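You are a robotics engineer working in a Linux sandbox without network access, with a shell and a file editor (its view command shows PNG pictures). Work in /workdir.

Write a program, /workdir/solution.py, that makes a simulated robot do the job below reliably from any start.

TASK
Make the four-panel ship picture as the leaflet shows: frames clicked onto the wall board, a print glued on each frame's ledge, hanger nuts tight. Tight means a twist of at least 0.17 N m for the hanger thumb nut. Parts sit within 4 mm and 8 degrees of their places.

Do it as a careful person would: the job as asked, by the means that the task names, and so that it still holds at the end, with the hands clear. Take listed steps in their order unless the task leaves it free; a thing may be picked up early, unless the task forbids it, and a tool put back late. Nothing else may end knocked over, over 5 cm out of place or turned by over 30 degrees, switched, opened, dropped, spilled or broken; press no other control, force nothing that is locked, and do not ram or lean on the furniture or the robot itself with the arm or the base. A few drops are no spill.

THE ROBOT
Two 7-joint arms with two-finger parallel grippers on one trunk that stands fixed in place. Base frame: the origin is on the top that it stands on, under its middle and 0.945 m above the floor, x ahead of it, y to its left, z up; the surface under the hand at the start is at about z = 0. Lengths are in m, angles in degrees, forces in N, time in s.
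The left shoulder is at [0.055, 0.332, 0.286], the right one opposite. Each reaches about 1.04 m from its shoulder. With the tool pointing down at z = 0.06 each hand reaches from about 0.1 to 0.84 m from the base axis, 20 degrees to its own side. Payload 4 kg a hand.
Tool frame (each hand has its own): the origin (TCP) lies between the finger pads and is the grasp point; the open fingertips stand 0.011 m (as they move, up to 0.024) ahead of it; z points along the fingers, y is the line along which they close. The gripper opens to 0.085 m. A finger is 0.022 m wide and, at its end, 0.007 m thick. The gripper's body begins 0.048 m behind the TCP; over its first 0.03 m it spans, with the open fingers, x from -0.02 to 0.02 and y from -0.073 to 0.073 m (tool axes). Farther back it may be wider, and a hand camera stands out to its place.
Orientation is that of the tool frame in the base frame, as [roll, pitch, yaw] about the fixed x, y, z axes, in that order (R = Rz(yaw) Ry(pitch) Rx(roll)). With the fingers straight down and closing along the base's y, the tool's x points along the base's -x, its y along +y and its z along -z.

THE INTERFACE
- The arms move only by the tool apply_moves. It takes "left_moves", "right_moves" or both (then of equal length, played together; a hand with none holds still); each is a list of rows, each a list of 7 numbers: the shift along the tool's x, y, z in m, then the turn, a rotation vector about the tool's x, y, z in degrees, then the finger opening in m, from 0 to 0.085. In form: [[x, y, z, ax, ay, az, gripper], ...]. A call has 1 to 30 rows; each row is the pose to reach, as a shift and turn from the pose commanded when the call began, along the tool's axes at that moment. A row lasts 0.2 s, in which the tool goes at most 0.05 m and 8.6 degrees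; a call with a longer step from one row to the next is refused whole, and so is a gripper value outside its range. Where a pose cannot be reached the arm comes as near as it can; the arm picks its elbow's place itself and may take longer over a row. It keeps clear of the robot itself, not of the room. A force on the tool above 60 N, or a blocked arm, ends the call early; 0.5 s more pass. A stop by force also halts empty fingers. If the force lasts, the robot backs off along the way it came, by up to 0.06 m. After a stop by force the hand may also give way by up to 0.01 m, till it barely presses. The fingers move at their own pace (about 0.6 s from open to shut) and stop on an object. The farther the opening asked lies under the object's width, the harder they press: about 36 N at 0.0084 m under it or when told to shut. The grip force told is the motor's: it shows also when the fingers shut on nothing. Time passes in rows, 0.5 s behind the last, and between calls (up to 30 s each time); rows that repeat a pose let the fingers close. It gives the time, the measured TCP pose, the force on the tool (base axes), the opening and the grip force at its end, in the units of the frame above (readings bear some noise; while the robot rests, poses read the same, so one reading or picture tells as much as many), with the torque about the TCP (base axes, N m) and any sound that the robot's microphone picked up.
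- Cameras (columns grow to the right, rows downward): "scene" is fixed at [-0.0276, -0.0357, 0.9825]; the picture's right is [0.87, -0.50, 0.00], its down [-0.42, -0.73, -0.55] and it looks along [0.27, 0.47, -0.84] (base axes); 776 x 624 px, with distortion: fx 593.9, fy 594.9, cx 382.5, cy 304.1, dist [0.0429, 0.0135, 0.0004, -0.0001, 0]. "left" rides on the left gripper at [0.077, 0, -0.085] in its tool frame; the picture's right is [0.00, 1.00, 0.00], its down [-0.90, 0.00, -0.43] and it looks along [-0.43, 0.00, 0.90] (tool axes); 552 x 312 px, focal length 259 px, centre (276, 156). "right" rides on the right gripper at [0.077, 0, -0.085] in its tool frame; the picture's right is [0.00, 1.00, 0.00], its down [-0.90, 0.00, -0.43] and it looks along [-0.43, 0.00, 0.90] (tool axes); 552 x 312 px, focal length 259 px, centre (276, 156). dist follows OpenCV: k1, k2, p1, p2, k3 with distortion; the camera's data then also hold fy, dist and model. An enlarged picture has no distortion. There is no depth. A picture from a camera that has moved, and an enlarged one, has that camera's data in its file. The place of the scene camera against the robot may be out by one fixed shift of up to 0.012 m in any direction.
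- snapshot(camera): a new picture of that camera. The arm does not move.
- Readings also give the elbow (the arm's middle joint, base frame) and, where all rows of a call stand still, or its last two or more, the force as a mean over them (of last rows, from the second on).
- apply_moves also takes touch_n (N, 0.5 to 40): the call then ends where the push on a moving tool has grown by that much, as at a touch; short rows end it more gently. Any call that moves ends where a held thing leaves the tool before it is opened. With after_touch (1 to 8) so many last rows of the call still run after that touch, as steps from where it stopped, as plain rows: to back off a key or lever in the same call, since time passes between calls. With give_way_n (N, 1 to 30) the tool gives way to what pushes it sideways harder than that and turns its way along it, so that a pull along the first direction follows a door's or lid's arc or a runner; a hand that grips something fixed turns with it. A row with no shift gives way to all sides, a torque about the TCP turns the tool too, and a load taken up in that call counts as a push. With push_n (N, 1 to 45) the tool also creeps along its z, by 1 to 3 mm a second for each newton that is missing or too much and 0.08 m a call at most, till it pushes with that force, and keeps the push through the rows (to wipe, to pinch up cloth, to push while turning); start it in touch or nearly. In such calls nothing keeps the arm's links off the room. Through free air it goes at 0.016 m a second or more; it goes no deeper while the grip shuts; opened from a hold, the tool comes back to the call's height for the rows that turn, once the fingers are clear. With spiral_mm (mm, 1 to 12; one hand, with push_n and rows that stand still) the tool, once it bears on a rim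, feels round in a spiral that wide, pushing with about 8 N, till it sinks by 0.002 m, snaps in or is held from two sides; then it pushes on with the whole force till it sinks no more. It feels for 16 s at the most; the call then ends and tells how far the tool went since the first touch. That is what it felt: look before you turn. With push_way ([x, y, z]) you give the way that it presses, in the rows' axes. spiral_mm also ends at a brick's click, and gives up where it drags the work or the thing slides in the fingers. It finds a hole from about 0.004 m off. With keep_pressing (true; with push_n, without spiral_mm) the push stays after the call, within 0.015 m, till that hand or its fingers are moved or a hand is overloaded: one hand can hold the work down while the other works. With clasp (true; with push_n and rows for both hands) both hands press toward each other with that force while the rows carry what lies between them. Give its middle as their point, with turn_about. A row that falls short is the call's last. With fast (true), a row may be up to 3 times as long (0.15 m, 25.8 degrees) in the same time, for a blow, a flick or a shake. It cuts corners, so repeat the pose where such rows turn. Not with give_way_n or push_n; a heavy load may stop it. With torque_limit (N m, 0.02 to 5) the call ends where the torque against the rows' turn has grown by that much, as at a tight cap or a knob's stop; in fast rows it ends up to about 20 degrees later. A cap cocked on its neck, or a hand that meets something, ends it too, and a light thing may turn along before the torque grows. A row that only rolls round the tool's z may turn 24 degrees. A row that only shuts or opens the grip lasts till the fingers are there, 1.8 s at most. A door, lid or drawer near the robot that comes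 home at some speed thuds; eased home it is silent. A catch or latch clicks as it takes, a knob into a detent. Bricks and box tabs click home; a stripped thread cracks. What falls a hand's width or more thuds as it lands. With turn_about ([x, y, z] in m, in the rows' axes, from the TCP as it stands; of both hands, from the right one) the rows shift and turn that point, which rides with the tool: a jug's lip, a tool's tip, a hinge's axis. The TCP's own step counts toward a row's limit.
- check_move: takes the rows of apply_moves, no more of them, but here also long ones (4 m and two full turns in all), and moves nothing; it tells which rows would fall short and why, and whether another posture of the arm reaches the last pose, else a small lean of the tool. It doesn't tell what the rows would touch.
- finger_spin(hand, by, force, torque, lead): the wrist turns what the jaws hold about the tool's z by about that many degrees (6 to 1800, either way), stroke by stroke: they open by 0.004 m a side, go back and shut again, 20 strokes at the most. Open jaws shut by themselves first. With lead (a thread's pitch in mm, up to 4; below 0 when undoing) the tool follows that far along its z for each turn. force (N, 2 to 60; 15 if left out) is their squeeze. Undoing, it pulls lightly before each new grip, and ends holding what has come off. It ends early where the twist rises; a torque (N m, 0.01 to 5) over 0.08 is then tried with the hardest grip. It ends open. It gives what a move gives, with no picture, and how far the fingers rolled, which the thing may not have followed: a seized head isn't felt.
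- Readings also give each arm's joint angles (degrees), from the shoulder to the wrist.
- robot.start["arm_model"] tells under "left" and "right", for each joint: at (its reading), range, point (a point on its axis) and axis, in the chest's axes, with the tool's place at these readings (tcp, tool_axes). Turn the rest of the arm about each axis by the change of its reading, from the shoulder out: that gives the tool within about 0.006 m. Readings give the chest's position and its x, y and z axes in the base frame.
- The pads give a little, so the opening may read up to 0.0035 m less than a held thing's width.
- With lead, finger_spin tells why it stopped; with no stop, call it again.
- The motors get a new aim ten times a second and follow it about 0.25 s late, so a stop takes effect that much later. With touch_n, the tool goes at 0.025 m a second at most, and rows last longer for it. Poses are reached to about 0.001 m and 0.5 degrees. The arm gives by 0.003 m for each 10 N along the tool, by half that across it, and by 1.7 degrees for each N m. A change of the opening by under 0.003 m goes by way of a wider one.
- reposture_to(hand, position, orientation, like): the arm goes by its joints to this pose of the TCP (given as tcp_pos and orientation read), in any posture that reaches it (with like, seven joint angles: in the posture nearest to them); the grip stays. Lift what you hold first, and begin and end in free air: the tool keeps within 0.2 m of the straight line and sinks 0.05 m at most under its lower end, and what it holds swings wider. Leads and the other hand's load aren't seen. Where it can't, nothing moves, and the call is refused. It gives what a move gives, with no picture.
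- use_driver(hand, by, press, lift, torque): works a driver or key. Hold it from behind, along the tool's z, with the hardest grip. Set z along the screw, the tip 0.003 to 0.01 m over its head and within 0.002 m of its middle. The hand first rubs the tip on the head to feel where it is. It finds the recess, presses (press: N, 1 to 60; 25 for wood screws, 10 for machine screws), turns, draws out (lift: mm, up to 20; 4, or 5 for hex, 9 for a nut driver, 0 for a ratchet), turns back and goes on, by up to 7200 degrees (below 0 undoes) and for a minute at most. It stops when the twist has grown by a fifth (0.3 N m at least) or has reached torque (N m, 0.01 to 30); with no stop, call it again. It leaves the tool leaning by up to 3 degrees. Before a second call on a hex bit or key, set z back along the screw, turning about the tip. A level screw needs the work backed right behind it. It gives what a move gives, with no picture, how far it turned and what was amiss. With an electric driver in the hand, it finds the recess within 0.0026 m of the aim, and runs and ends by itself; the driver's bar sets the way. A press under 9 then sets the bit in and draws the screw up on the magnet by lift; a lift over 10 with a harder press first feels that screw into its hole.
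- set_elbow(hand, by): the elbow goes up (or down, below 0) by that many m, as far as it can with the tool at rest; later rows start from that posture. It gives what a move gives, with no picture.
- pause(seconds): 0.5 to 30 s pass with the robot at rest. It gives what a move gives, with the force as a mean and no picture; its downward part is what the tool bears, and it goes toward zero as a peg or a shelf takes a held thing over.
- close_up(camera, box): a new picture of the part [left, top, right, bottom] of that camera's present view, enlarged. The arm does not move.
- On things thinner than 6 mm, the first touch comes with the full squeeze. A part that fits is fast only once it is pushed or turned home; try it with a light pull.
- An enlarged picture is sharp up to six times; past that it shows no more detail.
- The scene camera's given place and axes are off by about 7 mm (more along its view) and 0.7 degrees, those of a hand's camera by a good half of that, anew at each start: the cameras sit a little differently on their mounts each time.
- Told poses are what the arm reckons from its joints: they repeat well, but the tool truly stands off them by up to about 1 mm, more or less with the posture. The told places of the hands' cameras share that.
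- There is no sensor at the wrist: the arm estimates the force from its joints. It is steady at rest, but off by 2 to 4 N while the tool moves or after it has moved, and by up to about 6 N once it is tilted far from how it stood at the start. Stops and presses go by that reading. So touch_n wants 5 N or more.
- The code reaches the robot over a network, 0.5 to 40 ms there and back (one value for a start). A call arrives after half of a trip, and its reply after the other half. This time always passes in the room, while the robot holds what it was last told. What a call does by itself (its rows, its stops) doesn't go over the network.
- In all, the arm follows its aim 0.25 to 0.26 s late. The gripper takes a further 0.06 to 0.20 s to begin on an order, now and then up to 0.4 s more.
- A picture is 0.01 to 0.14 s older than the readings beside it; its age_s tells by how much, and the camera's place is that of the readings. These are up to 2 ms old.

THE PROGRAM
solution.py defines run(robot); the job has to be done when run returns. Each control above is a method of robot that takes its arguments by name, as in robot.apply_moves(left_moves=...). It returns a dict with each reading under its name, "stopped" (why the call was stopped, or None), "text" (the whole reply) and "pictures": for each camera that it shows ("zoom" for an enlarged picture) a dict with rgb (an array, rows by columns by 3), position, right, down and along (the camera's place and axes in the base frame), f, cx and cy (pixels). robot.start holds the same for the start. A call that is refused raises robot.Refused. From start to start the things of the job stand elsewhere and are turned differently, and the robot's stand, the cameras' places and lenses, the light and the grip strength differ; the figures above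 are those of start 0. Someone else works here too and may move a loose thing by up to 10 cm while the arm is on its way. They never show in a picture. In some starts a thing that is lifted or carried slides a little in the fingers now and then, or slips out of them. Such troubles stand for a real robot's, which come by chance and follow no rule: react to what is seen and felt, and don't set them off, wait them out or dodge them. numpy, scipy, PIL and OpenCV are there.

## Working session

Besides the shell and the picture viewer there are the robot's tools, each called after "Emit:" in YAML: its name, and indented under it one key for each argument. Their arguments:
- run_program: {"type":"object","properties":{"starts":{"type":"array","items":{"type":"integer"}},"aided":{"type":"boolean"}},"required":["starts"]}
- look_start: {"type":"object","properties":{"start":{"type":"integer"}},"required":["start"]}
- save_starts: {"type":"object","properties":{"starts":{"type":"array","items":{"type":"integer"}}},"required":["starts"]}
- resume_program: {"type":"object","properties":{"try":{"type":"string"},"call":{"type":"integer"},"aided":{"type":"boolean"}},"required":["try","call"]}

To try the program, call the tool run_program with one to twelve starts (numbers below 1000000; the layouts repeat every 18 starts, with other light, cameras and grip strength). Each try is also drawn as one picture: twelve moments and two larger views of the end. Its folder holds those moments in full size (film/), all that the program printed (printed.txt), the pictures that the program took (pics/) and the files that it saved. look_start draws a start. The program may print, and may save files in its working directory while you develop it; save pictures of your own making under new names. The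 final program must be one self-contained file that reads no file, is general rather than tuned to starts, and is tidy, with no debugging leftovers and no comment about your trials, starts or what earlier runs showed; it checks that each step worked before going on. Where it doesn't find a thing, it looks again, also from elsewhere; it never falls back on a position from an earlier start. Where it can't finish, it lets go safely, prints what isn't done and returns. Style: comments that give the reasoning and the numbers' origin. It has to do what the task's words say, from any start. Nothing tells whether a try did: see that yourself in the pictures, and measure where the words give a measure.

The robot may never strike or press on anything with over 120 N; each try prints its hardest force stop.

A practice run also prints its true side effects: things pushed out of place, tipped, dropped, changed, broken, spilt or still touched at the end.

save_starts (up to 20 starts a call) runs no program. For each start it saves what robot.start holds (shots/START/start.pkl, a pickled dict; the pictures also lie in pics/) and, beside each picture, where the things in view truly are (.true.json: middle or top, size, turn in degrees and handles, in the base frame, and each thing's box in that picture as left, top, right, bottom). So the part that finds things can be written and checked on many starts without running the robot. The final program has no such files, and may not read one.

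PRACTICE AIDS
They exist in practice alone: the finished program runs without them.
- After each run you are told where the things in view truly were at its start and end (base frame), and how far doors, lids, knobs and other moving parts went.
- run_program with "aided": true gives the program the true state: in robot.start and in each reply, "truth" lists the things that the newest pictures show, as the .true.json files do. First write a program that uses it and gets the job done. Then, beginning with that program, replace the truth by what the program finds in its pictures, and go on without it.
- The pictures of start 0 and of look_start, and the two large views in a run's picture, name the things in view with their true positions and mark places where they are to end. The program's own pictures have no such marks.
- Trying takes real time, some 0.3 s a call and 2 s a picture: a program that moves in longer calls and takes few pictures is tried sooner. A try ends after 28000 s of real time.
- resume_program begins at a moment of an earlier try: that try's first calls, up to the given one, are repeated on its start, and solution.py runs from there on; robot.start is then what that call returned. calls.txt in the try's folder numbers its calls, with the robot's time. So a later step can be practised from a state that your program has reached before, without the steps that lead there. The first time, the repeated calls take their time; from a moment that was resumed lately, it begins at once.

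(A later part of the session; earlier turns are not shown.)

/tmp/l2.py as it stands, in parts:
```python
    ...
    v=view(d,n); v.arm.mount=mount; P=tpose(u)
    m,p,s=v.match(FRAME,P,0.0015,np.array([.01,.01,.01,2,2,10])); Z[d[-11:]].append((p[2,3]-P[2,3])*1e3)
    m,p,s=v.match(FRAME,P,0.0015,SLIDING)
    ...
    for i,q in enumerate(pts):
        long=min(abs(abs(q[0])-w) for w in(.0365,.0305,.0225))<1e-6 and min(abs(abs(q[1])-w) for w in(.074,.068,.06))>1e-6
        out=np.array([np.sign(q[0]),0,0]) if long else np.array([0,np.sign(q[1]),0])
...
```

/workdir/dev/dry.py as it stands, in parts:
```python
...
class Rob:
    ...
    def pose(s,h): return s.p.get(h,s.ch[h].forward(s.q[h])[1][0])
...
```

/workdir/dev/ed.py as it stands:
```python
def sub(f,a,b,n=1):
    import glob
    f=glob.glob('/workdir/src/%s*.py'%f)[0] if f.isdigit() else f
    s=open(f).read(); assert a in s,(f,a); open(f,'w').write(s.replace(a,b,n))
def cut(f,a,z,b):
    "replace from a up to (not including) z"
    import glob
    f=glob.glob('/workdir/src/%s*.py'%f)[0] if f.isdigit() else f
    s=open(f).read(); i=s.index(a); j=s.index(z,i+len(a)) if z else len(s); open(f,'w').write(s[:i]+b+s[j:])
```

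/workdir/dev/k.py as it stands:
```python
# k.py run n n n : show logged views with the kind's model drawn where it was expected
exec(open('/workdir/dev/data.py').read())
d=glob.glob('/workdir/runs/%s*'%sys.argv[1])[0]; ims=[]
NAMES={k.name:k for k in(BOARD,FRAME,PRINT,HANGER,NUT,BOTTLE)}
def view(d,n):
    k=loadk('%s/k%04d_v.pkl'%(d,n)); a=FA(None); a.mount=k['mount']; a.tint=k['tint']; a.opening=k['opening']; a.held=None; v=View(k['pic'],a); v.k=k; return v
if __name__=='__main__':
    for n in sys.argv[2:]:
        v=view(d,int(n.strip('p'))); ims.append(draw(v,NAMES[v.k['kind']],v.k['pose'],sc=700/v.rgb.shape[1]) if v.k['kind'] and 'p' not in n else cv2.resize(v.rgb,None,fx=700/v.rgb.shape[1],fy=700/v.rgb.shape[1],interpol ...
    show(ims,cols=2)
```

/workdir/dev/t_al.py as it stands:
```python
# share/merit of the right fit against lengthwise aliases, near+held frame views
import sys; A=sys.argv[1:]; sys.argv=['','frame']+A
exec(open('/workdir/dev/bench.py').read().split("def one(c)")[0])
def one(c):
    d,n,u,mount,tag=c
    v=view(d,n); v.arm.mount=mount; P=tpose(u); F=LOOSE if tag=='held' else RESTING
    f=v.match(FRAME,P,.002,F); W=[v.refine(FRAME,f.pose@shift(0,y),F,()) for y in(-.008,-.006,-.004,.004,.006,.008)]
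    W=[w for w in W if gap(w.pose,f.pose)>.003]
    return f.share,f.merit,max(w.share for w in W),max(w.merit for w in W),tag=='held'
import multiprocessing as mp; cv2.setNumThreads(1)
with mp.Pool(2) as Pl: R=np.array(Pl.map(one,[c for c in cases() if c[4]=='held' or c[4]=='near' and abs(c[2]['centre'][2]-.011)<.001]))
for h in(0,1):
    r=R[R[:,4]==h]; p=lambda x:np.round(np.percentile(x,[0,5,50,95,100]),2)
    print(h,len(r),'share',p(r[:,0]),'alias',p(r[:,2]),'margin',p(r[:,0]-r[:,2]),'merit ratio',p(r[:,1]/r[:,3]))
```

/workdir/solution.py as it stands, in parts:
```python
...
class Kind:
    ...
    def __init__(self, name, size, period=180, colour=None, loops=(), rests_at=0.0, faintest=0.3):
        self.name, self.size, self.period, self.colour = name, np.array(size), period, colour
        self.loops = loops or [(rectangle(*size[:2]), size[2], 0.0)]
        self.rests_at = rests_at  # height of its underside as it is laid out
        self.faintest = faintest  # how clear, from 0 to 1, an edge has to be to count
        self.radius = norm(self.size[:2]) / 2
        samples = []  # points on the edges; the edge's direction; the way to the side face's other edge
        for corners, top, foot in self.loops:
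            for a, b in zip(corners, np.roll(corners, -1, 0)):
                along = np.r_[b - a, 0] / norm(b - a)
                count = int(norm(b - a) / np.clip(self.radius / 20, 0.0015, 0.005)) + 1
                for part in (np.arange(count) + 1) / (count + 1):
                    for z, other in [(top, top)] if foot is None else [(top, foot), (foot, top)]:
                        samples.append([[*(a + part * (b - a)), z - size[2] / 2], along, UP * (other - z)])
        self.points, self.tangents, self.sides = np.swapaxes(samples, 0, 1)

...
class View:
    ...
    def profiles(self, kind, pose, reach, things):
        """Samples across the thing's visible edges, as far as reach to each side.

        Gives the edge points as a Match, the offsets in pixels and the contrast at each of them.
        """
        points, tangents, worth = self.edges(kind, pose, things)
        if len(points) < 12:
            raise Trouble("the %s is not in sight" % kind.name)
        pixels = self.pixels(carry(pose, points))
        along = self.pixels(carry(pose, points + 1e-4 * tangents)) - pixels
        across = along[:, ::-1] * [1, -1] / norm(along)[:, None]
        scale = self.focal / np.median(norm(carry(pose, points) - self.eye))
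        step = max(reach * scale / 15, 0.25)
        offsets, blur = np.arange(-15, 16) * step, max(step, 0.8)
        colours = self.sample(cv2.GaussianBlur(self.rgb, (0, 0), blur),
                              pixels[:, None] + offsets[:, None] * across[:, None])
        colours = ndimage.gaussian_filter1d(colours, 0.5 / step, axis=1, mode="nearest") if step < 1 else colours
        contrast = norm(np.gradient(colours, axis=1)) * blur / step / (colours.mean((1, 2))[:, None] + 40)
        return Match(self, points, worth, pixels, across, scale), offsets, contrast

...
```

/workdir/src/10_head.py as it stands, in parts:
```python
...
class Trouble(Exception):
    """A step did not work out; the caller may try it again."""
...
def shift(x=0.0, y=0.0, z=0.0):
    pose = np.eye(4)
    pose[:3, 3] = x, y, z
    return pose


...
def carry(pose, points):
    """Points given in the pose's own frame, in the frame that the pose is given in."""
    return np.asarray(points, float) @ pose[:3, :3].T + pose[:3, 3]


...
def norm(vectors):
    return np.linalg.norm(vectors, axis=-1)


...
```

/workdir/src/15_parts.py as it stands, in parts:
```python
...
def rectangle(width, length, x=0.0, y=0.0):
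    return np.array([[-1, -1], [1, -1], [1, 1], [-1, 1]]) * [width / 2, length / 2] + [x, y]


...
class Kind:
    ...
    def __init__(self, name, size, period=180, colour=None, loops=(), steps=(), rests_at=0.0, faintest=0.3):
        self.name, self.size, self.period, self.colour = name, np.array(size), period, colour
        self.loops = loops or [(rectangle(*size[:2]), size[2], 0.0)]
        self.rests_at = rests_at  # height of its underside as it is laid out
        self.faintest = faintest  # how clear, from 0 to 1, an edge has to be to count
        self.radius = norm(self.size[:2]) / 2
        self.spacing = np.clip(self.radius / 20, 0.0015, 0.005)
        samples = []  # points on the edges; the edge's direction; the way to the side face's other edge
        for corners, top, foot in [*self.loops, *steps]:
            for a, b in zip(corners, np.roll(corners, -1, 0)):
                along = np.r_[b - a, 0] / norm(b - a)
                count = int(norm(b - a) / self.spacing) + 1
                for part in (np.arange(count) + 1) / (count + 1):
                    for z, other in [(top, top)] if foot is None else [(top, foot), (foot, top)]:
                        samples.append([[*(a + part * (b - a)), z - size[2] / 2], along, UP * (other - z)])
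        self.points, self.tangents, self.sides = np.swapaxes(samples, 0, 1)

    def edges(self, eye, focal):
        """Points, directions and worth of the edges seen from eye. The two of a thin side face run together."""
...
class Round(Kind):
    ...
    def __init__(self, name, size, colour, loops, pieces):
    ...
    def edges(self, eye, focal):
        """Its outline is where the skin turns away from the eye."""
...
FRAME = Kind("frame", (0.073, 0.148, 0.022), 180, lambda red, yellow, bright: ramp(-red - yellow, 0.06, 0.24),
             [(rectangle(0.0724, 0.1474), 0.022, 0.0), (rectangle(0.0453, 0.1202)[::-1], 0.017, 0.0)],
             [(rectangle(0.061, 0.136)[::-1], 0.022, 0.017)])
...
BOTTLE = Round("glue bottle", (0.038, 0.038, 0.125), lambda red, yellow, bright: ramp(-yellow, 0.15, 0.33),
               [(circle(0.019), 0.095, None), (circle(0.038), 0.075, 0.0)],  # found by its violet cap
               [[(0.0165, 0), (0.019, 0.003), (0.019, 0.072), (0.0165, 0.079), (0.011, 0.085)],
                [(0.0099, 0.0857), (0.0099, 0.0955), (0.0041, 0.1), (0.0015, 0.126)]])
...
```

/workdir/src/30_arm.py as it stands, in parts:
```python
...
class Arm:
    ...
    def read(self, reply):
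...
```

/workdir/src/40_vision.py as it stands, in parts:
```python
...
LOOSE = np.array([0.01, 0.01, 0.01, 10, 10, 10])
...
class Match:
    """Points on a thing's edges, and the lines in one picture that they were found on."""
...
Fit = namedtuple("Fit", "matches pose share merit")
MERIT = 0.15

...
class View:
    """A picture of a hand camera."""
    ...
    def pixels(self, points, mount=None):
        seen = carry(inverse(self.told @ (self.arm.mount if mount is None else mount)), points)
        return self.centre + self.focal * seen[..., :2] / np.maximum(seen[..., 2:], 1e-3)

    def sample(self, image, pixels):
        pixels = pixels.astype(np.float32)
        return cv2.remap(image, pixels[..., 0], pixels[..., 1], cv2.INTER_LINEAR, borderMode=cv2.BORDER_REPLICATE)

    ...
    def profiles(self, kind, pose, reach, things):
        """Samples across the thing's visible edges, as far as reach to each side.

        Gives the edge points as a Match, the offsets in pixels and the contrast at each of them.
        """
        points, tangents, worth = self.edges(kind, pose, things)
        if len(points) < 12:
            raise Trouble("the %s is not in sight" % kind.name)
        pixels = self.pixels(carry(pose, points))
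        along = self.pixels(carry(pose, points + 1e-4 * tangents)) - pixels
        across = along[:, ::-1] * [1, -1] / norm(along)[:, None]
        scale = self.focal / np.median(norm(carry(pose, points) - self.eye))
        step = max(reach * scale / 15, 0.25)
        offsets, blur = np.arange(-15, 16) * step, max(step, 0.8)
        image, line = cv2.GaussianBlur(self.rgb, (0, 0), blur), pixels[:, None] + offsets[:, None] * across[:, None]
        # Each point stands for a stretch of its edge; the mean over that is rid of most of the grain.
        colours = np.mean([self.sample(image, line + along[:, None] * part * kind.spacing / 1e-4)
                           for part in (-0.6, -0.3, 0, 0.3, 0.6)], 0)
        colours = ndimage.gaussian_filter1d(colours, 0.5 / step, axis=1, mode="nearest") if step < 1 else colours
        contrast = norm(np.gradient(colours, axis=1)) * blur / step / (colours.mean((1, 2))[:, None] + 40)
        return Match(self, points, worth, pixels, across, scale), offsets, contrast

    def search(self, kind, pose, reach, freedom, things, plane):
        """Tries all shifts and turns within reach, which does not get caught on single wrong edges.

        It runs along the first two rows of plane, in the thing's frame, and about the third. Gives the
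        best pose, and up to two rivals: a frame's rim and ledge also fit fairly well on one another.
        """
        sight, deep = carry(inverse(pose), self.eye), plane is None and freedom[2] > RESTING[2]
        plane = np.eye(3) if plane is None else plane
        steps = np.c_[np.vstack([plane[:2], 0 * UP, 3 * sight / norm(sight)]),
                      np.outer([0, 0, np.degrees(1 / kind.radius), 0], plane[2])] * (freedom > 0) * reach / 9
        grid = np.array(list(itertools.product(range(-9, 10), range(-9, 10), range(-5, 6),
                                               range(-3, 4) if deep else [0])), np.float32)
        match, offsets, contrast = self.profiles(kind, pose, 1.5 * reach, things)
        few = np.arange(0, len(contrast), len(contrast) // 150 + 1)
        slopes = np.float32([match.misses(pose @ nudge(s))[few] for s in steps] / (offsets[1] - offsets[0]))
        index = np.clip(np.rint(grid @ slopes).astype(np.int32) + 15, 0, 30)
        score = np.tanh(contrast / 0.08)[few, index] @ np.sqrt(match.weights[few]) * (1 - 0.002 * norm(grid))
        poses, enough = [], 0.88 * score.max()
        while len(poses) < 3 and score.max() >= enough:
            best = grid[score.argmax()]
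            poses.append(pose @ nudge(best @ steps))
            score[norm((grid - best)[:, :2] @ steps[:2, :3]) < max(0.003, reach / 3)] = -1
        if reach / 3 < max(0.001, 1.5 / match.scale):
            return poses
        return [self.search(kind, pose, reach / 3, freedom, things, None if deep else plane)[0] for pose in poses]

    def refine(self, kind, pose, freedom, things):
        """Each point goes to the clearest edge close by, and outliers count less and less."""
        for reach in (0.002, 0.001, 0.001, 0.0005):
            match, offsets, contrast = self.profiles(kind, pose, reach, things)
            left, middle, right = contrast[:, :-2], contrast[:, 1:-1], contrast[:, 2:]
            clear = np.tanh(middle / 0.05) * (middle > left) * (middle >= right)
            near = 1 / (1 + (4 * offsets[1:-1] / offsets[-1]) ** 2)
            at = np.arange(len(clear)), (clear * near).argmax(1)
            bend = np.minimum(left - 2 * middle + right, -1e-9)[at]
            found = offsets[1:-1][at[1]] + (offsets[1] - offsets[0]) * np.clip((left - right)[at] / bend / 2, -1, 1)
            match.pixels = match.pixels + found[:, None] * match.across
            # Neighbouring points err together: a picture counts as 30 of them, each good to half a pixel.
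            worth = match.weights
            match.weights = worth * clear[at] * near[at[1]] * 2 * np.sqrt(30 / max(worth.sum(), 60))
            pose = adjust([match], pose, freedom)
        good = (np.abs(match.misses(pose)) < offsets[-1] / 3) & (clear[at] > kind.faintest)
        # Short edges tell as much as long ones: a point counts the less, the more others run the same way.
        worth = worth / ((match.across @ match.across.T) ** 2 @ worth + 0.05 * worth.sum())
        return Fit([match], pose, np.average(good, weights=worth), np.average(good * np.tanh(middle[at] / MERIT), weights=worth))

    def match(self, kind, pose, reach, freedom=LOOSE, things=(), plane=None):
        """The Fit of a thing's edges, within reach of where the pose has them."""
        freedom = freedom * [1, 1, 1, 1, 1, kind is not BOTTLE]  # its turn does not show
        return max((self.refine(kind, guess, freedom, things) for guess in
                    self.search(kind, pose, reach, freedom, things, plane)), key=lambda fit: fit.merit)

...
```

View /workdir/v/m.png

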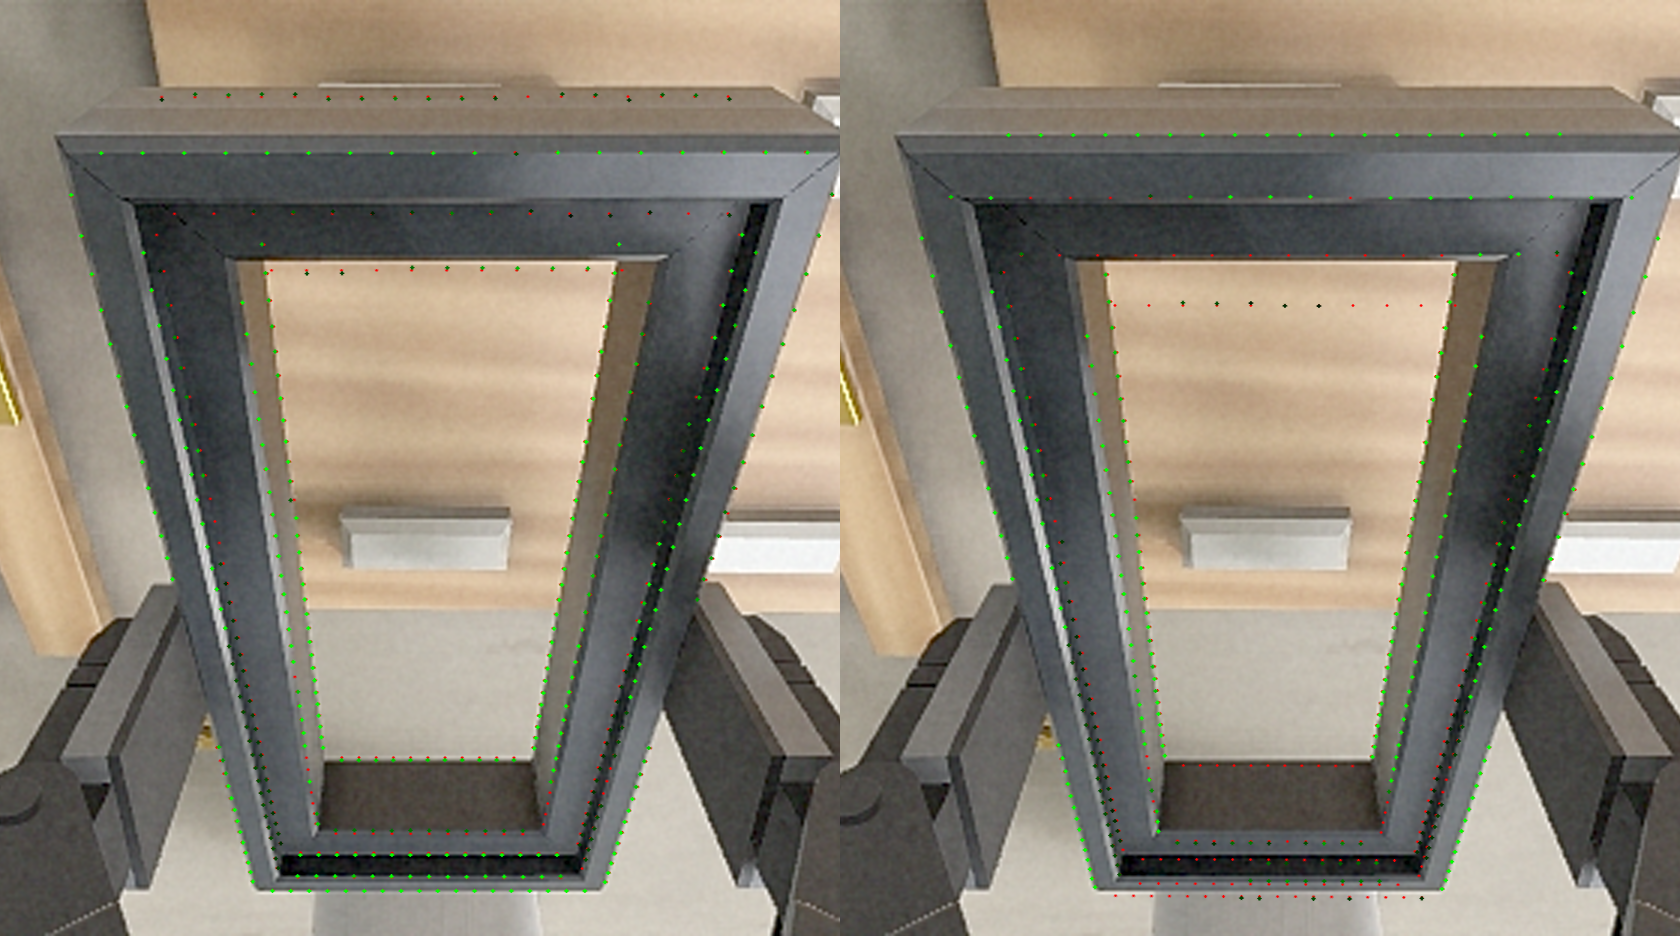

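```bash
cd /workdir; python3 - <<'E'
exec(open('dev/ed.py').read())
sub('40','''        image, line = cv2.GaussianBlur(self.rgb, (0, 0), blur), pixels[:, None] + offsets[:, None] * across[:, None]
        # Each point stands for a stretch of its edge; the mean over that is rid of most of the grain.
        colours = np.mean([self.sample(image, line + along[:, None] * part * kind.spacing / 1e-4)
                           for part in (-0.6, -0.3, 0, 0.3, 0.6)], 0)
''','''        colours = self.sample(cv2.GaussianBlur(self.rgb, (0, 0), blur),
                              pixels[:, None] + offsets[:, None] * across[:, None])
''')
sub('15','''        self.spacing = np.clip(self.radius / 20, 0.0015, 0.005)
''','')
sub('15','self.spacing) + 1','np.clip(self.radius / 20, 0.0015, 0.005)) + 1')
sub('15','[(rectangle(0.0724, 0.1474), 0.022, 0.0), (rectangle(0.0453, 0.1202)[::-1], 0.017, 0.0)]','[(rectangle(0.073, 0.148), 0.0205, 0.0), (rectangle(0.045, 0.12)[::-1], 0.017, 0.0)]')
sub('40','for reach in (0.002, 0.001, 0.001, 0.0005):','for reach in REACHES:')
sub('40','np.tanh(middle / 0.05)','np.tanh(middle / CL)')
sub('40','MERIT = 0.15','MERIT = 0.15; CL=0.05; REACHES=(0.002, 0.001, 0.001, 0.0005)')
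E
cat > /tmp/ch.py <<'E'
FRAME.__init__("frame",FRAME.size,180,FRAME.colour,FRAME.loops,[(rectangle(0.061, 0.136)[::-1], 0.022, 0.017),(rectangle(.070,.145),.022,None)])
E
export OMP_NUM_THREADS=1 RUNS="034 035"; python3 dev/t_al.py;  python3 dev/t_al.py /tmp/ch.py;  python3 dev/t_al.py 'REACHES=(.004,.003,.002,.001,.0005)'; python3 dev/t_al.py 'REACHES=(.004,.003,.002,.001,.0005);CL=.1';  python3 dev/t_al.py 'REACHES=(.004,.003,.002,.001,.0005);CL=.1' /tmp/ch.py; sed -i 's/(.0365,.0305,.0225)/(.0365,.0305,.0225)/' /tmp/l2.py; sed -i 's/m,p,s=v.match/m,p,s,_=v.match/; s/\*1e3))$/*1e3,1))/' /tmp/l2.py; python3 /tmp/l2.py
```

```text
0 128 share [0.68 0.74 0.85 0.92 0.96] alias [0.57 0.64 0.74 0.81 0.87] margin [-0.06 -0.01  0.11  0.2   0.24] merit ratio [0.98 1.03 1.27 1.49 1.7 ]
1 36 share [0.71 0.77 0.85 0.91 0.92] alias [0.64 0.68 0.73 0.8  0.83] margin [0.   0.03 0.11 0.19 0.2 ] merit ratio [1.05 1.09 1.24 1.43 1.44]
0 128 share [0.61 0.67 0.8  0.91 0.97] alias [0.56 0.6  0.68 0.78 0.81] margin [-0.06  0.02  0.11  0.19  0.24] merit ratio [0.91 1.13 1.3  1.46 1.49]
1 36 share [0.67 0.7  0.82 0.88 0.91] alias [0.58 0.61 0.67 0.75 0.76] margin [-0.02 -0.    0.14  0.24  0.26] merit ratio [0.98 1.06 1.32 1.52 1.55]
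0 128 share [0.67 0.76 0.85 0.93 0.96] alias [0.58 0.66 0.74 0.81 0.87] margin [-0.06  0.01  0.11  0.21  0.24] merit ratio [0.98 1.08 1.27 1.47 1.67]
1 36 share [0.7  0.77 0.86 0.95 0.96] alias [0.67 0.69 0.75 0.82 0.83] margin [-0.01  0.04  0.11  0.21  0.24] merit ratio [1.01 1.08 1.23 1.47 1.51]
0 128 share [0.63 0.7  0.81 0.9  0.94] alias [0.49 0.59 0.66 0.74 0.79] margin [-0.04  0.03  0.15  0.24  0.29] merit ratio [0.99 1.07 1.28 1.49 1.72]
1 36 share [0.69 0.75 0.84 0.94 0.94] alias [0.6  0.61 0.68 0.76 0.79] margin [0.01 0.07 0.15 0.26 0.28] merit ratio [1.02 1.08 1.26 1.48 1.5 ]
0 128 share [0.61 0.65 0.75 0.85 0.95] alias [0.45 0.53 0.6  0.73 0.76] margin [-0.02  0.05  0.15  0.21  0.24] merit ratio [0.98 1.12 1.3  1.48 1.54]
1 36 share [0.66 0.7  0.79 0.86 0.9 ] alias [0.54 0.55 0.61 0.69 0.71] margin [-0.05  0.06  0.18  0.28  0.3 ] merit ratio [0.97 1.11 1.33 1.54 1.66]
('x', np.float64(22.5), np.float64(0.0)) 7509 [39 37 34 30 29 34 45 55 61 61 55 45 36 33 35 39 43]
('x', np.float64(22.5), np.float64(17.0)) 7616 [44 45 41 38 38 43 52 60 64 64 62 62 64 61 53 39 25]
('x', np.float64(30.5), np.float64(17.0)) 7696 [35 36 35 36 40 47 54 59 60 63 69 78 87 89 86 78 70]
('x', np.float64(30.5), np.float64(22.0)) 7848 [38 48 54 56 54 59 73 84 90 89 80 72 68 61 48 32 20]
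('x', np.float64(36.5), np.float64(0.0)) 108 [79 72 49 71 86 88 82 79 87 74 42 16 17 22 23 23 23]
('x', np.float64(36.5), np.float64(20.5)) 9083 [13 20 30 41 53 62 70 76 78 78 72 60 43 31 25 23 21]
('y', np.float64(60.0), np.float64(0.0)) 1804 [59 58 56 55 54 56 60 65 69 73 74 73 69 63 58 53 49]
('y', np.float64(60.0), np.float64(17.0)) 3312 [39 43 48 51 55 60 66 71 73 72 68 64 62 58 53 46 41]
('y', np.float64(60.0), np.float64(22.0)) 503 [92 92 92 92 92 92 92 92 92 92 92 92 92 92 92 92 92]
('y', np.float64(68.0), np.float64(17.0)) 2408 [43 47 51 55 60 66 73 78 81 82 79 78 81 83 84 80 74]
('y', np.float64(68.0), np.float64(22.0)) 3748 [49 54 57 57 57 63 71 77 81 81 80 76 70 60 50 43 38]
('y', np.float64(74.0), np.float64(0.0)) 1170 [21 24 28 34 41 54 71 79 79 69 50 35 30 32 34 29 25]
('y', np.float64(74.0), np.float64(20.5)) 4413 [34 35 38 42 45 50 60 71 75 73 68 64 61 56 51 47 44]
{'034_start54': -0.0, '034_start55': -0.2, '034_start56': -0.2, '034_start57': -0.0, '034_start59': 0.5, '034_start60': 1.5, '35_start109': -0.8, '35_start110': 0.2, '35_start112': 0.4, '35_start116': 0.7, '35_start118': 0.0, '35_start119': -0.5, '35_start120': 0.7, '35_start122': 0.2, '35_start125': 0.6, '035_start54': -0.2}
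{'name': 'small box frame', 'centre': [0.3, 0.632, 0.084], 'size': [0.073, 0.148, 0.022], 'yaw': 89.0, 'tilt': 0, 'foot_top_z': [0.073, 0.095]}
```

```bash
cd /workdir; export OMP_NUM_THREADS=1 RUNS="034 035"; W='REACHES=(.004,.003,.002,.001,.0005)'; for v in "pass" "$W" "$W;CL=.1" ; do echo "== $v"; python3 dev/bench.py frame "$v;REACH=.01" | cut -c1-190; done;  echo == chamfer; python3 dev/bench.py frame "$W;CL=.1;REACH=.01" /tmp/ch.py | cut -c1-190; for k in hanger nut; do for v in "pass" "$W" "$W;CL=.1" ; do echo "== $k $v"; python3 dev/bench.py $k "$v" | cut -c1-190; done; done
```

```text
== pass
far  n=285 bad  12  med err 1.3  share good min/5%/med [0.66 0.72 0.87] bad max/med [0.89 0.8 ] [('55', 8), ('57', 8), ('59', 9), ('12', 8), ('13', 6), ('13', 8), ('16', 8), ('18', 9)]
near n=384 bad   8  med err 1.1  share good min/5%/med [0.66 0.74 0.85] bad max/med [0.78 0.7 ] [('54', 84), ('54', 104), ('57', 80), ('57', 82), ('09', 57), ('16', 134), ('16', 149)]
held n=108 bad   1  med err 0.9  share good min/5%/med [0.67 0.71 0.84] bad max/med [0.66 0.66] [('18', 89)]
== REACHES=(.004,.003,.002,.001,.0005)
far  n=285 bad  11  med err 1.3  share good min/5%/med [0.66 0.72 0.87] bad max/med [0.89 0.8 ] [('55', 8), ('57', 8), ('59', 9), ('12', 8), ('13', 6), ('13', 8), ('16', 8), ('18', 9)]
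near n=384 bad  11  med err 1.2  share good min/5%/med [0.68 0.76 0.85] bad max/med [0.79 0.75] [('54', 84), ('54', 122), ('57', 80), ('57', 82), ('09', 57), ('16', 134), ('16', 147), ('16',
held n=108 bad   1  med err 0.9  share good min/5%/med [0.69 0.74 0.85] bad max/med [0.66 0.66] [('18', 89)]
== REACHES=(.004,.003,.002,.001,.0005);CL=.1
far  n=285 bad  13  med err 1.3  share good min/5%/med [0.59 0.66 0.83] bad max/med [0.83 0.74] [('57', 8), ('59', 9), ('12', 8), ('13', 6), ('13', 8), ('16', 8), ('18', 9), ('22', 6)]
near n=384 bad   9  med err 1.1  share good min/5%/med [0.63 0.69 0.81] bad max/med [0.74 0.64] [('54', 84), ('54', 124), ('57', 80), ('57', 82), ('09', 57), ('16', 134), ('16', 149)]
held n=108 bad   0  med err 1.1  share good min/5%/med [0.64 0.69 0.82] bad max/med  []
== chamfer
far  n=282 bad  19  med err 1.3  share good min/5%/med [0.63 0.67 0.8 ] bad max/med [0.87 0.76] [('56', 9), ('57', 8), ('59', 9), ('10', 8), ('13', 6), ('13', 8), ('15', 9), ('16', 8)]
near n=384 bad  13  med err 1.2  share good min/5%/med [0.56 0.63 0.76] bad max/med [0.74 0.6 ] [('54', 46), ('54', 84), ('54', 124), ('57', 82), ('60', 85), ('09', 57), ('10', 78), ('12', 1
held n=108 bad   1  med err 1.2  share good min/5%/med [0.53 0.64 0.78] bad max/med [0.71 0.71] [('20', 100)]
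== hanger pass
far  n=276 bad   4  med err 1.3  share good min/5%/med [0.77 0.95 1.  ] bad max/med [1. 1.] [('09', 6), ('22', 6)]
near n= 18 bad   3  med err 0.6  share good min/5%/med [0.71 0.72 0.88] bad max/med [0.74 0.73] [('60', 378)]
held n=  6 bad   0  med err 1.3  share good min/5%/med [0.65 0.65 0.79] bad max/med  []
== hanger REACHES=(.004,.003,.002,.001,.0005)
far  n=276 bad   5  med err 1.3  share good min/5%/med [0.77 0.95 1.  ] bad max/med [1. 1.] [('09', 6), ('22', 6)]
near n= 18 bad   3  med err 0.6  share good min/5%/med [0.72 0.72 0.89] bad max/med [0.72 0.72] [('60', 378)]
held n=  6 bad   0  med err 1.0  share good min/5%/med [0.71 0.71 0.83] bad max/med  []
== hanger REACHES=(.004,.003,.002,.001,.0005);CL=.1
far  n=276 bad   4  med err 1.3  share good min/5%/med [0.75 0.92 1.  ] bad max/med [1. 1.] [('09', 6), ('22', 6)]
near n= 18 bad   3  med err 0.6  share good min/5%/med [0.72 0.72 0.85] bad max/med [0.71 0.71] [('60', 378)]
held n=  6 bad   0  med err 1.0  share good min/5%/med [0.7  0.7  0.82] bad max/med  []
== nut pass
far  n=270 bad   6  med err 1.3  share good min/5%/med [0.85 0.89 0.99] bad max/med [0.98 0.93] [('13', 6), ('22', 4)]
near n= 12 bad   0  med err 1.2  share good min/5%/med [0.88 0.89 0.91] bad max/med  []
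held n=  6 bad   2  med err 2.1  share good min/5%/med [0.62 0.63 0.82] bad max/med [0.31 0.29] [('60', 427)]
== nut REACHES=(.004,.003,.002,.001,.0005)
far  n=270 bad   6  med err 1.3  share good min/5%/med [0.85 0.89 0.99] bad max/med [0.98 0.93] [('13', 6), ('22', 4)]
near n= 12 bad   0  med err 1.0  share good min/5%/med [0.88 0.88 0.92] bad max/med  []
held n=  6 bad   0  med err 1.1  share good min/5%/med [0.3  0.31 0.82] bad max/med  []
== nut REACHES=(.004,.003,.002,.001,.0005);CL=.1
far  n=270 bad   6  med err 1.3  share good min/5%/med [0.85 0.9  0.99] bad max/med [0.98 0.94] [('13', 6), ('22', 4)]
near n= 12 bad   0  med err 1.0  share good min/5%/med [0.86 0.86 0.87] bad max/med  []
held n=  6 bad   0  med err 1.6  share good min/5%/med [0.3  0.3  0.85] bad max/med  []
```

```bash
cd /workdir; cat > /tmp/v2.py <<'E'
def _match(self,kind,pose,reach,freedom=LOOSE,things=(),plane=None):
    freedom = freedom * [1, 1, 1, 1, 1, kind is not BOTTLE]
    best=self.refine(kind,self.search(kind,pose,reach,freedom,things,plane)[0],freedom,things)
    if kind is FRAME:
        for _ in range(3):
            G=[best.pose@shift(*s) for s in SH]
            R=[self.refine(kind,g,freedom,things) for g in G if norm((g-pose)[:3,3])<reach+.003]
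            r=max(R,key=lambda f:f.merit,default=best)
            if r.merit<1.02*best.merit: break
            best=r
    return best
View.match=_match
SH=[(0,y) for y in(-.007,-.0035,.0035,.007)]
E
export OMP_NUM_THREADS=1 RUNS="034 035"; W='REACHES=(.004,.002,.001,.0005)'; for v in "pass" "$W" "$W;CL=.08" "$W;CL=.08;SH+=[(.004,0),(-.004,0)]" ; do echo "== $v"; python3 dev/bench.py frame /tmp/v2.py "$v;REACH=.01" | cut -c1-190; done
```

```text
== pass
far  n=285 bad  10  med err 1.3  share good min/5%/med [0.64 0.72 0.87] bad max/med [0.98 0.78] [('59', 9), ('12', 8), ('13', 6), ('13', 8), ('16', 8), ('18', 9), ('22', 11)]
near n=384 bad  39  med err 1.2  share good min/5%/med [0.59 0.74 0.85] bad max/med [0.82 0.63] [('54', 48), ('54', 84), ('54', 104), ('54', 122), ('56', 84), ('57', 80), ('57', 82), ('57', 
held n=108 bad   1  med err 1.0  share good min/5%/med [0.59 0.68 0.82] bad max/med [0.68 0.68] [('54', 94)]
== REACHES=(.004,.002,.001,.0005)
far  n=285 bad  10  med err 1.3  share good min/5%/med [0.64 0.72 0.87] bad max/med [0.98 0.78] [('59', 9), ('12', 8), ('13', 6), ('13', 8), ('16', 8), ('18', 9), ('22', 11)]
near n=384 bad  38  med err 1.2  share good min/5%/med [0.6  0.74 0.85] bad max/med [0.82 0.63] [('54', 48), ('54', 84), ('54', 104), ('54', 122), ('56', 84), ('57', 80), ('57', 82), ('57', 
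held n=108 bad   2  med err 1.0  share good min/5%/med [0.67 0.71 0.84] bad max/med [0.74 0.7 ] [('54', 94), ('20', 1029)]
== REACHES=(.004,.002,.001,.0005);CL=.08
far  n=285 bad  12  med err 1.3  share good min/5%/med [0.57 0.69 0.85] bad max/med [0.96 0.75] [('59', 9), ('12', 8), ('13', 6), ('13', 8), ('16', 8), ('18', 9), ('22', 11)]
near n=384 bad  37  med err 1.2  share good min/5%/med [0.54 0.73 0.83] bad max/med [0.76 0.59] [('54', 48), ('54', 84), ('54', 104), ('54', 122), ('56', 84), ('57', 80), ('57', 82), ('57', 
held n=108 bad   2  med err 1.0  share good min/5%/med [0.62 0.69 0.83] bad max/med [0.71 0.67] [('54', 94), ('20', 1029)]
== REACHES=(.004,.002,.001,.0005);CL=.08;SH+=[(.004,0),(-.004,0)]
far  n=285 bad  11  med err 1.3  share good min/5%/med [0.61 0.69 0.85] bad max/med [0.96 0.77] [('59', 9), ('12', 8), ('13', 8), ('16', 8), ('18', 9), ('22', 11)]
near n=384 bad  19  med err 1.1  share good min/5%/med [0.6  0.72 0.83] bad max/med [0.76 0.72] [('54', 84), ('54', 104), ('54', 122), ('56', 84), ('57', 80), ('57', 82), ('57', 110), ('12',
held n=108 bad   2  med err 1.0  share good min/5%/med [0.62 0.69 0.83] bad max/med [0.71 0.67] [('54', 94), ('20', 1029)]
```

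```bash
cd /workdir; python3 - <<'E'
exec(open('dev/ed.py').read())
sub('40','score = np.tanh(contrast / 0.08)[few, index] @ np.sqrt(match.weights[few]) * (1 - 0.002 * norm(grid))','''clear = np.tanh(contrast / CS)
        clear -= HP * ndimage.gaussian_filter1d(clear, HW * match.scale / (offsets[1] - offsets[0]), axis=1, mode="nearest")
        score = clear[few, index] @ np.sqrt(match.weights[few]) * (1 - 0.002 * norm(grid))''')
sub('40','MERIT = 0.15; CL=0.05; REACHES=(0.002, 0.001, 0.001, 0.0005)','MERIT = 0.15; CL=0.07; REACHES=(0.004, 0.002, 0.001, 0.0005); CS=.08; HP=0; HW=.003; ENO=.88; TOP=3; BL=1')
sub('40','0.88 * score.max()','ENO * score.max()'); sub('40','len(poses) < 3 and','len(poses) < TOP and')
sub('40','max(step, 0.8)','max(BL*step, 0.8)')
E
export OMP_NUM_THREADS=1 RUNS="034 035";  for v in "TOP=1" "TOP=1;CS=.2" "TOP=1;CS=.5" "TOP=1;HP=.7" "TOP=1;HP=.7;CS=.2" "TOP=1;HP=1;CS=.2;HW=.002" "TOP=1;BL=.6" "TOP=1;BL=.6;HP=.7;CS=.15"; do echo "== $v"; python3 dev/bench.py frame "$v;REACH=.01" | cut -c1-100; done
```

```text
== TOP=1
far  n=285 bad  11  med err 1.3  share good min/5%/med [0.57 0.69 0.85] bad max/med [0.85 0.75] [('5
near n=384 bad  55  med err 1.2  share good min/5%/med [0.56 0.72 0.84] bad max/med [0.79 0.68] [('5
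held n=108 bad   2  med err 1.0  share good min/5%/med [0.56 0.69 0.83] bad max/med [0.74 0.7 ] [('5
== TOP=1;CS=.2
far  n=285 bad  17  med err 1.3  share good min/5%/med [0.57 0.71 0.85] bad max/med [0.88 0.78] [('5
near n=384 bad  52  med err 1.2  share good min/5%/med [0.54 0.73 0.84] bad max/med [0.79 0.7 ] [('5
held n=108 bad   1  med err 1.0  share good min/5%/med [0.69 0.71 0.82] bad max/med [0.6 0.6] [('54'
== TOP=1;CS=.5
far  n=285 bad  20  med err 1.3  share good min/5%/med [0.6  0.7  0.85] bad max/med [0.88 0.77] [('5
near n=384 bad  59  med err 1.3  share good min/5%/med [0.67 0.72 0.83] bad max/med [0.79 0.64] [('5
held n=108 bad   1  med err 1.0  share good min/5%/med [0.65 0.7  0.83] bad max/med [0.7 0.7] [('09'
== TOP=1;HP=.7
far  n=285 bad  10  med err 1.3  share good min/5%/med [0.57 0.69 0.85] bad max/med [0.85 0.78] [('5
near n=384 bad  67  med err 1.2  share good min/5%/med [0.56 0.71 0.84] bad max/med [0.8  0.65] [('5
held n=108 bad   4  med err 1.0  share good min/5%/med [0.66 0.7  0.83] bad max/med [0.74 0.69] [('5
== TOP=1;HP=.7;CS=.2
far  n=285 bad  18  med err 1.3  share good min/5%/med [0.57 0.71 0.85] bad max/med [0.88 0.78] [('5
near n=384 bad  66  med err 1.2  share good min/5%/med [0.67 0.73 0.84] bad max/med [0.79 0.66] [('5
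held n=108 bad   1  med err 1.1  share good min/5%/med [0.66 0.7  0.82] bad max/med [0.61 0.61] [('1
== TOP=1;HP=1;CS=.2;HW=.002
far  n=285 bad  22  med err 1.3  share good min/5%/med [0.59 0.7  0.85] bad max/med [0.88 0.78] [('5
near n=384 bad  97  med err 1.3  share good min/5%/med [0.61 0.73 0.84] bad max/med [0.8  0.63] [('5
held n=108 bad   2  med err 1.1  share good min/5%/med [0.67 0.69 0.82] bad max/med [0.72 0.72] [('2
== TOP=1;BL=.6
far  n=285 bad  11  med err 1.3  share good min/5%/med [0.57 0.69 0.85] bad max/med [0.85 0.75] [('5
near n=384 bad  31  med err 1.2  share good min/5%/med [0.66 0.73 0.84] bad max/med [0.79 0.72] [('5
held n=108 bad   1  med err 1.0  share good min/5%/med [0.63 0.68 0.83] bad max/med [0.65 0.65] [('5
== TOP=1;BL=.6;HP=.7;CS=.15
far  n=285 bad  14  med err 1.3  share good min/5%/med [0.57 0.7  0.85] bad max/med [0.88 0.8 ] [('5
near n=384 bad  40  med err 1.2  share good min/5%/med [0.67 0.73 0.84] bad max/med [0.83 0.66] [('5
held n=108 bad   4  med err 1.0  share good min/5%/med [0.68 0.7  0.83] bad max/med [0.72 0.69] [('6
```

```bash
cd /workdir; cat > /tmp/v3.py <<'E'
def _profiles(self, kind, pose, reach, things):
        points, tangents, worth = self.edges(kind, pose, things)
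        if len(points) < 12:
            raise Trouble("the %s is not in sight" % kind.name)
        pixels = self.pixels(carry(pose, points))
        along = self.pixels(carry(pose, points + 1e-4 * tangents)) - pixels
        across = along[:, ::-1] * [1, -1] / norm(along)[:, None]
        scale = self.focal / np.median(norm(carry(pose, points) - self.eye))
        step = max(reach * scale / 15, 0.25)
        blur=max(min(step,BM*scale),.8); k=int(np.ceil(step/blur)); fine=step/k
        offsets = np.arange(-15*k, 15*k+1) * fine
        colours = self.sample(cv2.GaussianBlur(self.rgb, (0, 0), blur),
                              pixels[:, None] + offsets[:, None] * across[:, None])
        colours = ndimage.gaussian_filter1d(colours, 0.5 / step, axis=1, mode="nearest") if step < 1 else colours
        contrast = norm(np.gradient(colours, axis=1)) * blur / fine / (colours.mean((1, 2))[:, None] + 40)
        if k>1: contrast=ndimage.maximum_filter1d(contrast,int(k*DI)|1,axis=1)
        return Match(self, points, worth, pixels, across, scale), offsets[::k], contrast[:,::k]
View.profiles=_profiles
BM=.0003; DI=1
E
export OMP_NUM_THREADS=1 RUNS="034 035";  for v in "TOP=1" "TOP=1;DI=0" "TOP=1;DI=1.5" "TOP=1;CS=.15" "TOP=3" "TOP=3;ENO=.8;CS=.12" "TOP=5;ENO=.8;CS=.12"; do echo "== $v"; python3 dev/bench.py frame /tmp/v3.py "$v;REACH=.01" | cut -c1-200; done
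```

```text
== TOP=1
far  n=285 bad  11  med err 1.3  share good min/5%/med [0.57 0.69 0.85] bad max/med [0.85 0.75] [('59', 9), ('12', 8), ('13', 6), ('13', 8), ('16', 8), ('18', 9), ('20', 8)]
near n=384 bad   6  med err 1.1  share good min/5%/med [0.66 0.74 0.84] bad max/med [0.79 0.72] [('54', 86), ('55', 64), ('09', 57), ('10', 76), ('16', 134), ('54', 50)]
held n=108 bad   1  med err 1.0  share good min/5%/med [0.64 0.69 0.83] bad max/med [0.72 0.72] [('25', 77)]
== TOP=1;DI=0
far  n=285 bad  11  med err 1.3  share good min/5%/med [0.57 0.69 0.85] bad max/med [0.85 0.75] [('59', 9), ('12', 8), ('13', 6), ('13', 8), ('16', 8), ('18', 9), ('20', 8)]
near n=384 bad  22  med err 1.2  share good min/5%/med [0.66 0.75 0.84] bad max/med [0.82 0.69] [('54', 86), ('54', 104), ('54', 106), ('55', 64), ('57', 82), ('59', 64), ('59', 68), ('09', 57)]
held n=108 bad   4  med err 1.0  share good min/5%/med [0.64 0.7  0.84] bad max/med [0.72 0.69] [('10', 85), ('18', 117), ('22', 806), ('22', 835)]
== TOP=1;DI=1.5
far  n=285 bad  11  med err 1.3  share good min/5%/med [0.57 0.69 0.85] bad max/med [0.85 0.75] [('59', 9), ('12', 8), ('13', 6), ('13', 8), ('16', 8), ('18', 9), ('20', 8)]
near n=384 bad   5  med err 1.1  share good min/5%/med [0.66 0.73 0.84] bad max/med [0.79 0.73] [('54', 86), ('54', 104), ('55', 82), ('55', 84), ('09', 57)]
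held n=108 bad   0  med err 1.0  share good min/5%/med [0.64 0.69 0.83] bad max/med  []
== TOP=1;CS=.15
far  n=285 bad  14  med err 1.3  share good min/5%/med [0.57 0.71 0.85] bad max/med [0.85 0.75] [('59', 9), ('12', 8), ('13', 6), ('13', 8), ('16', 8), ('18', 9), ('20', 8), ('25', 9)]
near n=384 bad  18  med err 1.2  share good min/5%/med [0.61 0.73 0.84] bad max/med [0.83 0.69] [('54', 86), ('54', 104), ('54', 106), ('54', 122), ('55', 64), ('55', 84), ('09', 57), ('09', 105)]
held n=108 bad   0  med err 0.9  share good min/5%/med [0.68 0.7  0.83] bad max/med  []
== TOP=3
far  n=285 bad  13  med err 1.3  share good min/5%/med [0.65 0.7  0.86] bad max/med [0.87 0.79] [('55', 8), ('57', 8), ('59', 9), ('12', 8), ('13', 6), ('13', 8), ('16', 8), ('18', 9)]
near n=384 bad   4  med err 1.1  share good min/5%/med [0.66 0.74 0.84] bad max/med [0.75 0.74] [('16', 116), ('16', 134), ('16', 147)]
held n=108 bad   1  med err 1.0  share good min/5%/med [0.68 0.71 0.84] bad max/med [0.66 0.66] [('18', 89)]
== TOP=3;ENO=.8;CS=.12
far  n=285 bad  13  med err 1.3  share good min/5%/med [0.6  0.7  0.86] bad max/med [0.87 0.79] [('55', 8), ('57', 8), ('59', 9), ('09', 6), ('10', 8), ('13', 6), ('13', 8), ('16', 8)]
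near n=384 bad   4  med err 1.1  share good min/5%/med [0.6  0.73 0.84] bad max/med [0.76 0.75] [('16', 116), ('16', 134), ('16', 147)]
held n=108 bad   0  med err 0.9  share good min/5%/med [0.69 0.71 0.84] bad max/med  []
== TOP=5;ENO=.8;CS=.12
far  n=285 bad  11  med err 1.3  share good min/5%/med [0.62 0.7  0.86] bad max/med [0.87 0.79] [('55', 8), ('57', 8), ('59', 9), ('09', 6), ('10', 8), ('13', 6), ('13', 8), ('16', 8)]
near n=384 bad   3  med err 1.1  share good min/5%/med [0.6  0.73 0.84] bad max/med [0.76 0.75] [('16', 116), ('16', 147)]
held n=108 bad   0  med err 0.9  share good min/5%/med [0.69 0.71 0.84] bad max/med  []
```

```bash
cd /workdir; export OMP_NUM_THREADS=1 RUNS="034 035"; V=1 python3 dev/bench.py frame /tmp/v3.py "DI=1.5;REACH=.01" | grep "near\|held" | cut -c1-170; for k in hanger nut board print; do for v in "BM=1;TOP=1" "DI=1.5;TOP=3" ; do echo "== $k $v"; python3 dev/bench.py $k /tmp/v3.py "$v;REACH=.01" | cut -c1-170; done; done
```

```text
('near', '35_start116', 116, np.float64(3.9557767641424277), np.float64(0.7287774600706255)) [ 0.4  3.9 -0.1] [-0.4  0.6 -0.4] [-2.6  3.   0. ]
('near', '35_start116', 147, np.float64(4.470667748864785), np.float64(0.7484929525109514)) [0.4 4.5 0.2] [-0.3  0.6 -0. ] [-0.8 -3.3  0. ]
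('near', '35_start109', 57, np.float64(4.566584410669523), np.float64(0.5378533215609046)) [ 0.9 -4.5 -0.3] [0.3 1.6 0.1] [-0.8 -2.7  0. ]
('held', '35_start118', 89, np.float64(5.937749724559941), np.float64(0.6576497345666019)) [-0.4 -5.9  0.9] [ 1.4 -1.1  0. ] [0.  3.2 1.1]
near n=384 bad   3  med err 1.1  share good min/5%/med [0.66 0.74 0.84] bad max/med [0.75 0.73] [('09', 57), ('16', 116), ('16', 147)]
held n=108 bad   1  med err 1.0  share good min/5%/med [0.67 0.71 0.84] bad max/med [0.66 0.66] [('18', 89)]
== hanger BM=1;TOP=1
far  n=276 bad   6  med err 1.3  share good min/5%/med [0.89 0.95 1.  ] bad max/med [1.   0.99] [('09', 6), ('18', 9), ('22', 6)]
near n= 18 bad   3  med err 0.6  share good min/5%/med [0.72 0.72 0.87] bad max/med [0.72 0.71] [('60', 378)]
held n=  6 bad   0  med err 1.0  share good min/5%/med [0.44 0.46 0.7 ] bad max/med  []
== hanger DI=1.5;TOP=3
far  n=276 bad   4  med err 1.3  share good min/5%/med [0.76 0.94 1.  ] bad max/med [1. 1.] [('09', 6), ('22', 6)]
near n= 18 bad   3  med err 0.6  share good min/5%/med [0.72 0.72 0.87] bad max/med [0.72 0.71] [('60', 378)]
held n=  6 bad   0  med err 1.0  share good min/5%/med [0.7  0.7  0.82] bad max/med  []
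== nut BM=1;TOP=1
far  n=270 bad   6  med err 1.3  share good min/5%/med [0.85 0.89 0.99] bad max/med [0.98 0.94] [('13', 6), ('22', 4)]
near n= 12 bad   0  med err 1.1  share good min/5%/med [0.88 0.88 0.91] bad max/med  []
held n=  6 bad   2  med err 1.0  share good min/5%/med [0.77 0.79 0.92] bad max/med [0.46 0.33] [('60', 427)]
== nut DI=1.5;TOP=3
far  n=270 bad   6  med err 1.3  share good min/5%/med [0.85 0.9  0.99] bad max/med [0.98 0.94] [('13', 6), ('22', 4)]
near n= 12 bad   0  med err 1.0  share good min/5%/med [0.86 0.86 0.89] bad max/med  []
held n=  6 bad   1  med err 1.1  share good min/5%/med [0.28 0.38 0.93] bad max/med [0.46 0.46] [('60', 427)]
== board BM=1;TOP=1
far  n=132 bad   3  med err 1.2  share good min/5%/med [0.85 0.88 0.96] bad max/med [0.79 0.79] [('09', 6)]
near n=426 bad  39  med err 1.9  share good min/5%/med [0.4  0.54 0.83] bad max/med [0.76 0.67] [('09', 790), ('09', 976), ('09', 1203), ('09', 1469), ('09', 1768), ('09'
== board DI=1.5;TOP=3
far  n=132 bad   3  med err 1.2  share good min/5%/med [0.85 0.88 0.96] bad max/med [0.79 0.79] [('09', 6)]
near n=426 bad  55  med err 2.1  share good min/5%/med [0.4  0.61 0.83] bad max/med [0.77 0.67] [('57', 121), ('60', 424), ('09', 159), ('09', 354), ('09', 790), ('09', 9
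== print BM=1;TOP=1
far  n=345 bad   9  med err 1.2  share good min/5%/med [0.72 0.87 0.96] bad max/med [0.91 0.88] [('13', 4), ('22', 4)]
near n= 60 bad   0  med err 1.1  share good min/5%/med [0.87 0.89 0.97] bad max/med  []
held n= 12 bad   3  med err 1.2  share good min/5%/med [0.91 0.92 0.96] bad max/med [0.83 0.83] [('60', 334)]
== print DI=1.5;TOP=3
far  n=345 bad   9  med err 1.3  share good min/5%/med [0.83 0.88 0.96] bad max/med [0.91 0.88] [('13', 4), ('22', 4)]
near n= 60 bad   2  med err 1.1  share good min/5%/med [0.87 0.91 0.98] bad max/med [0.91 0.91] [('60', 261)]
held n= 12 bad   3  med err 1.3  share good min/5%/med [0.94 0.94 0.96] bad max/med [0.84 0.83] [('60', 334)]
```

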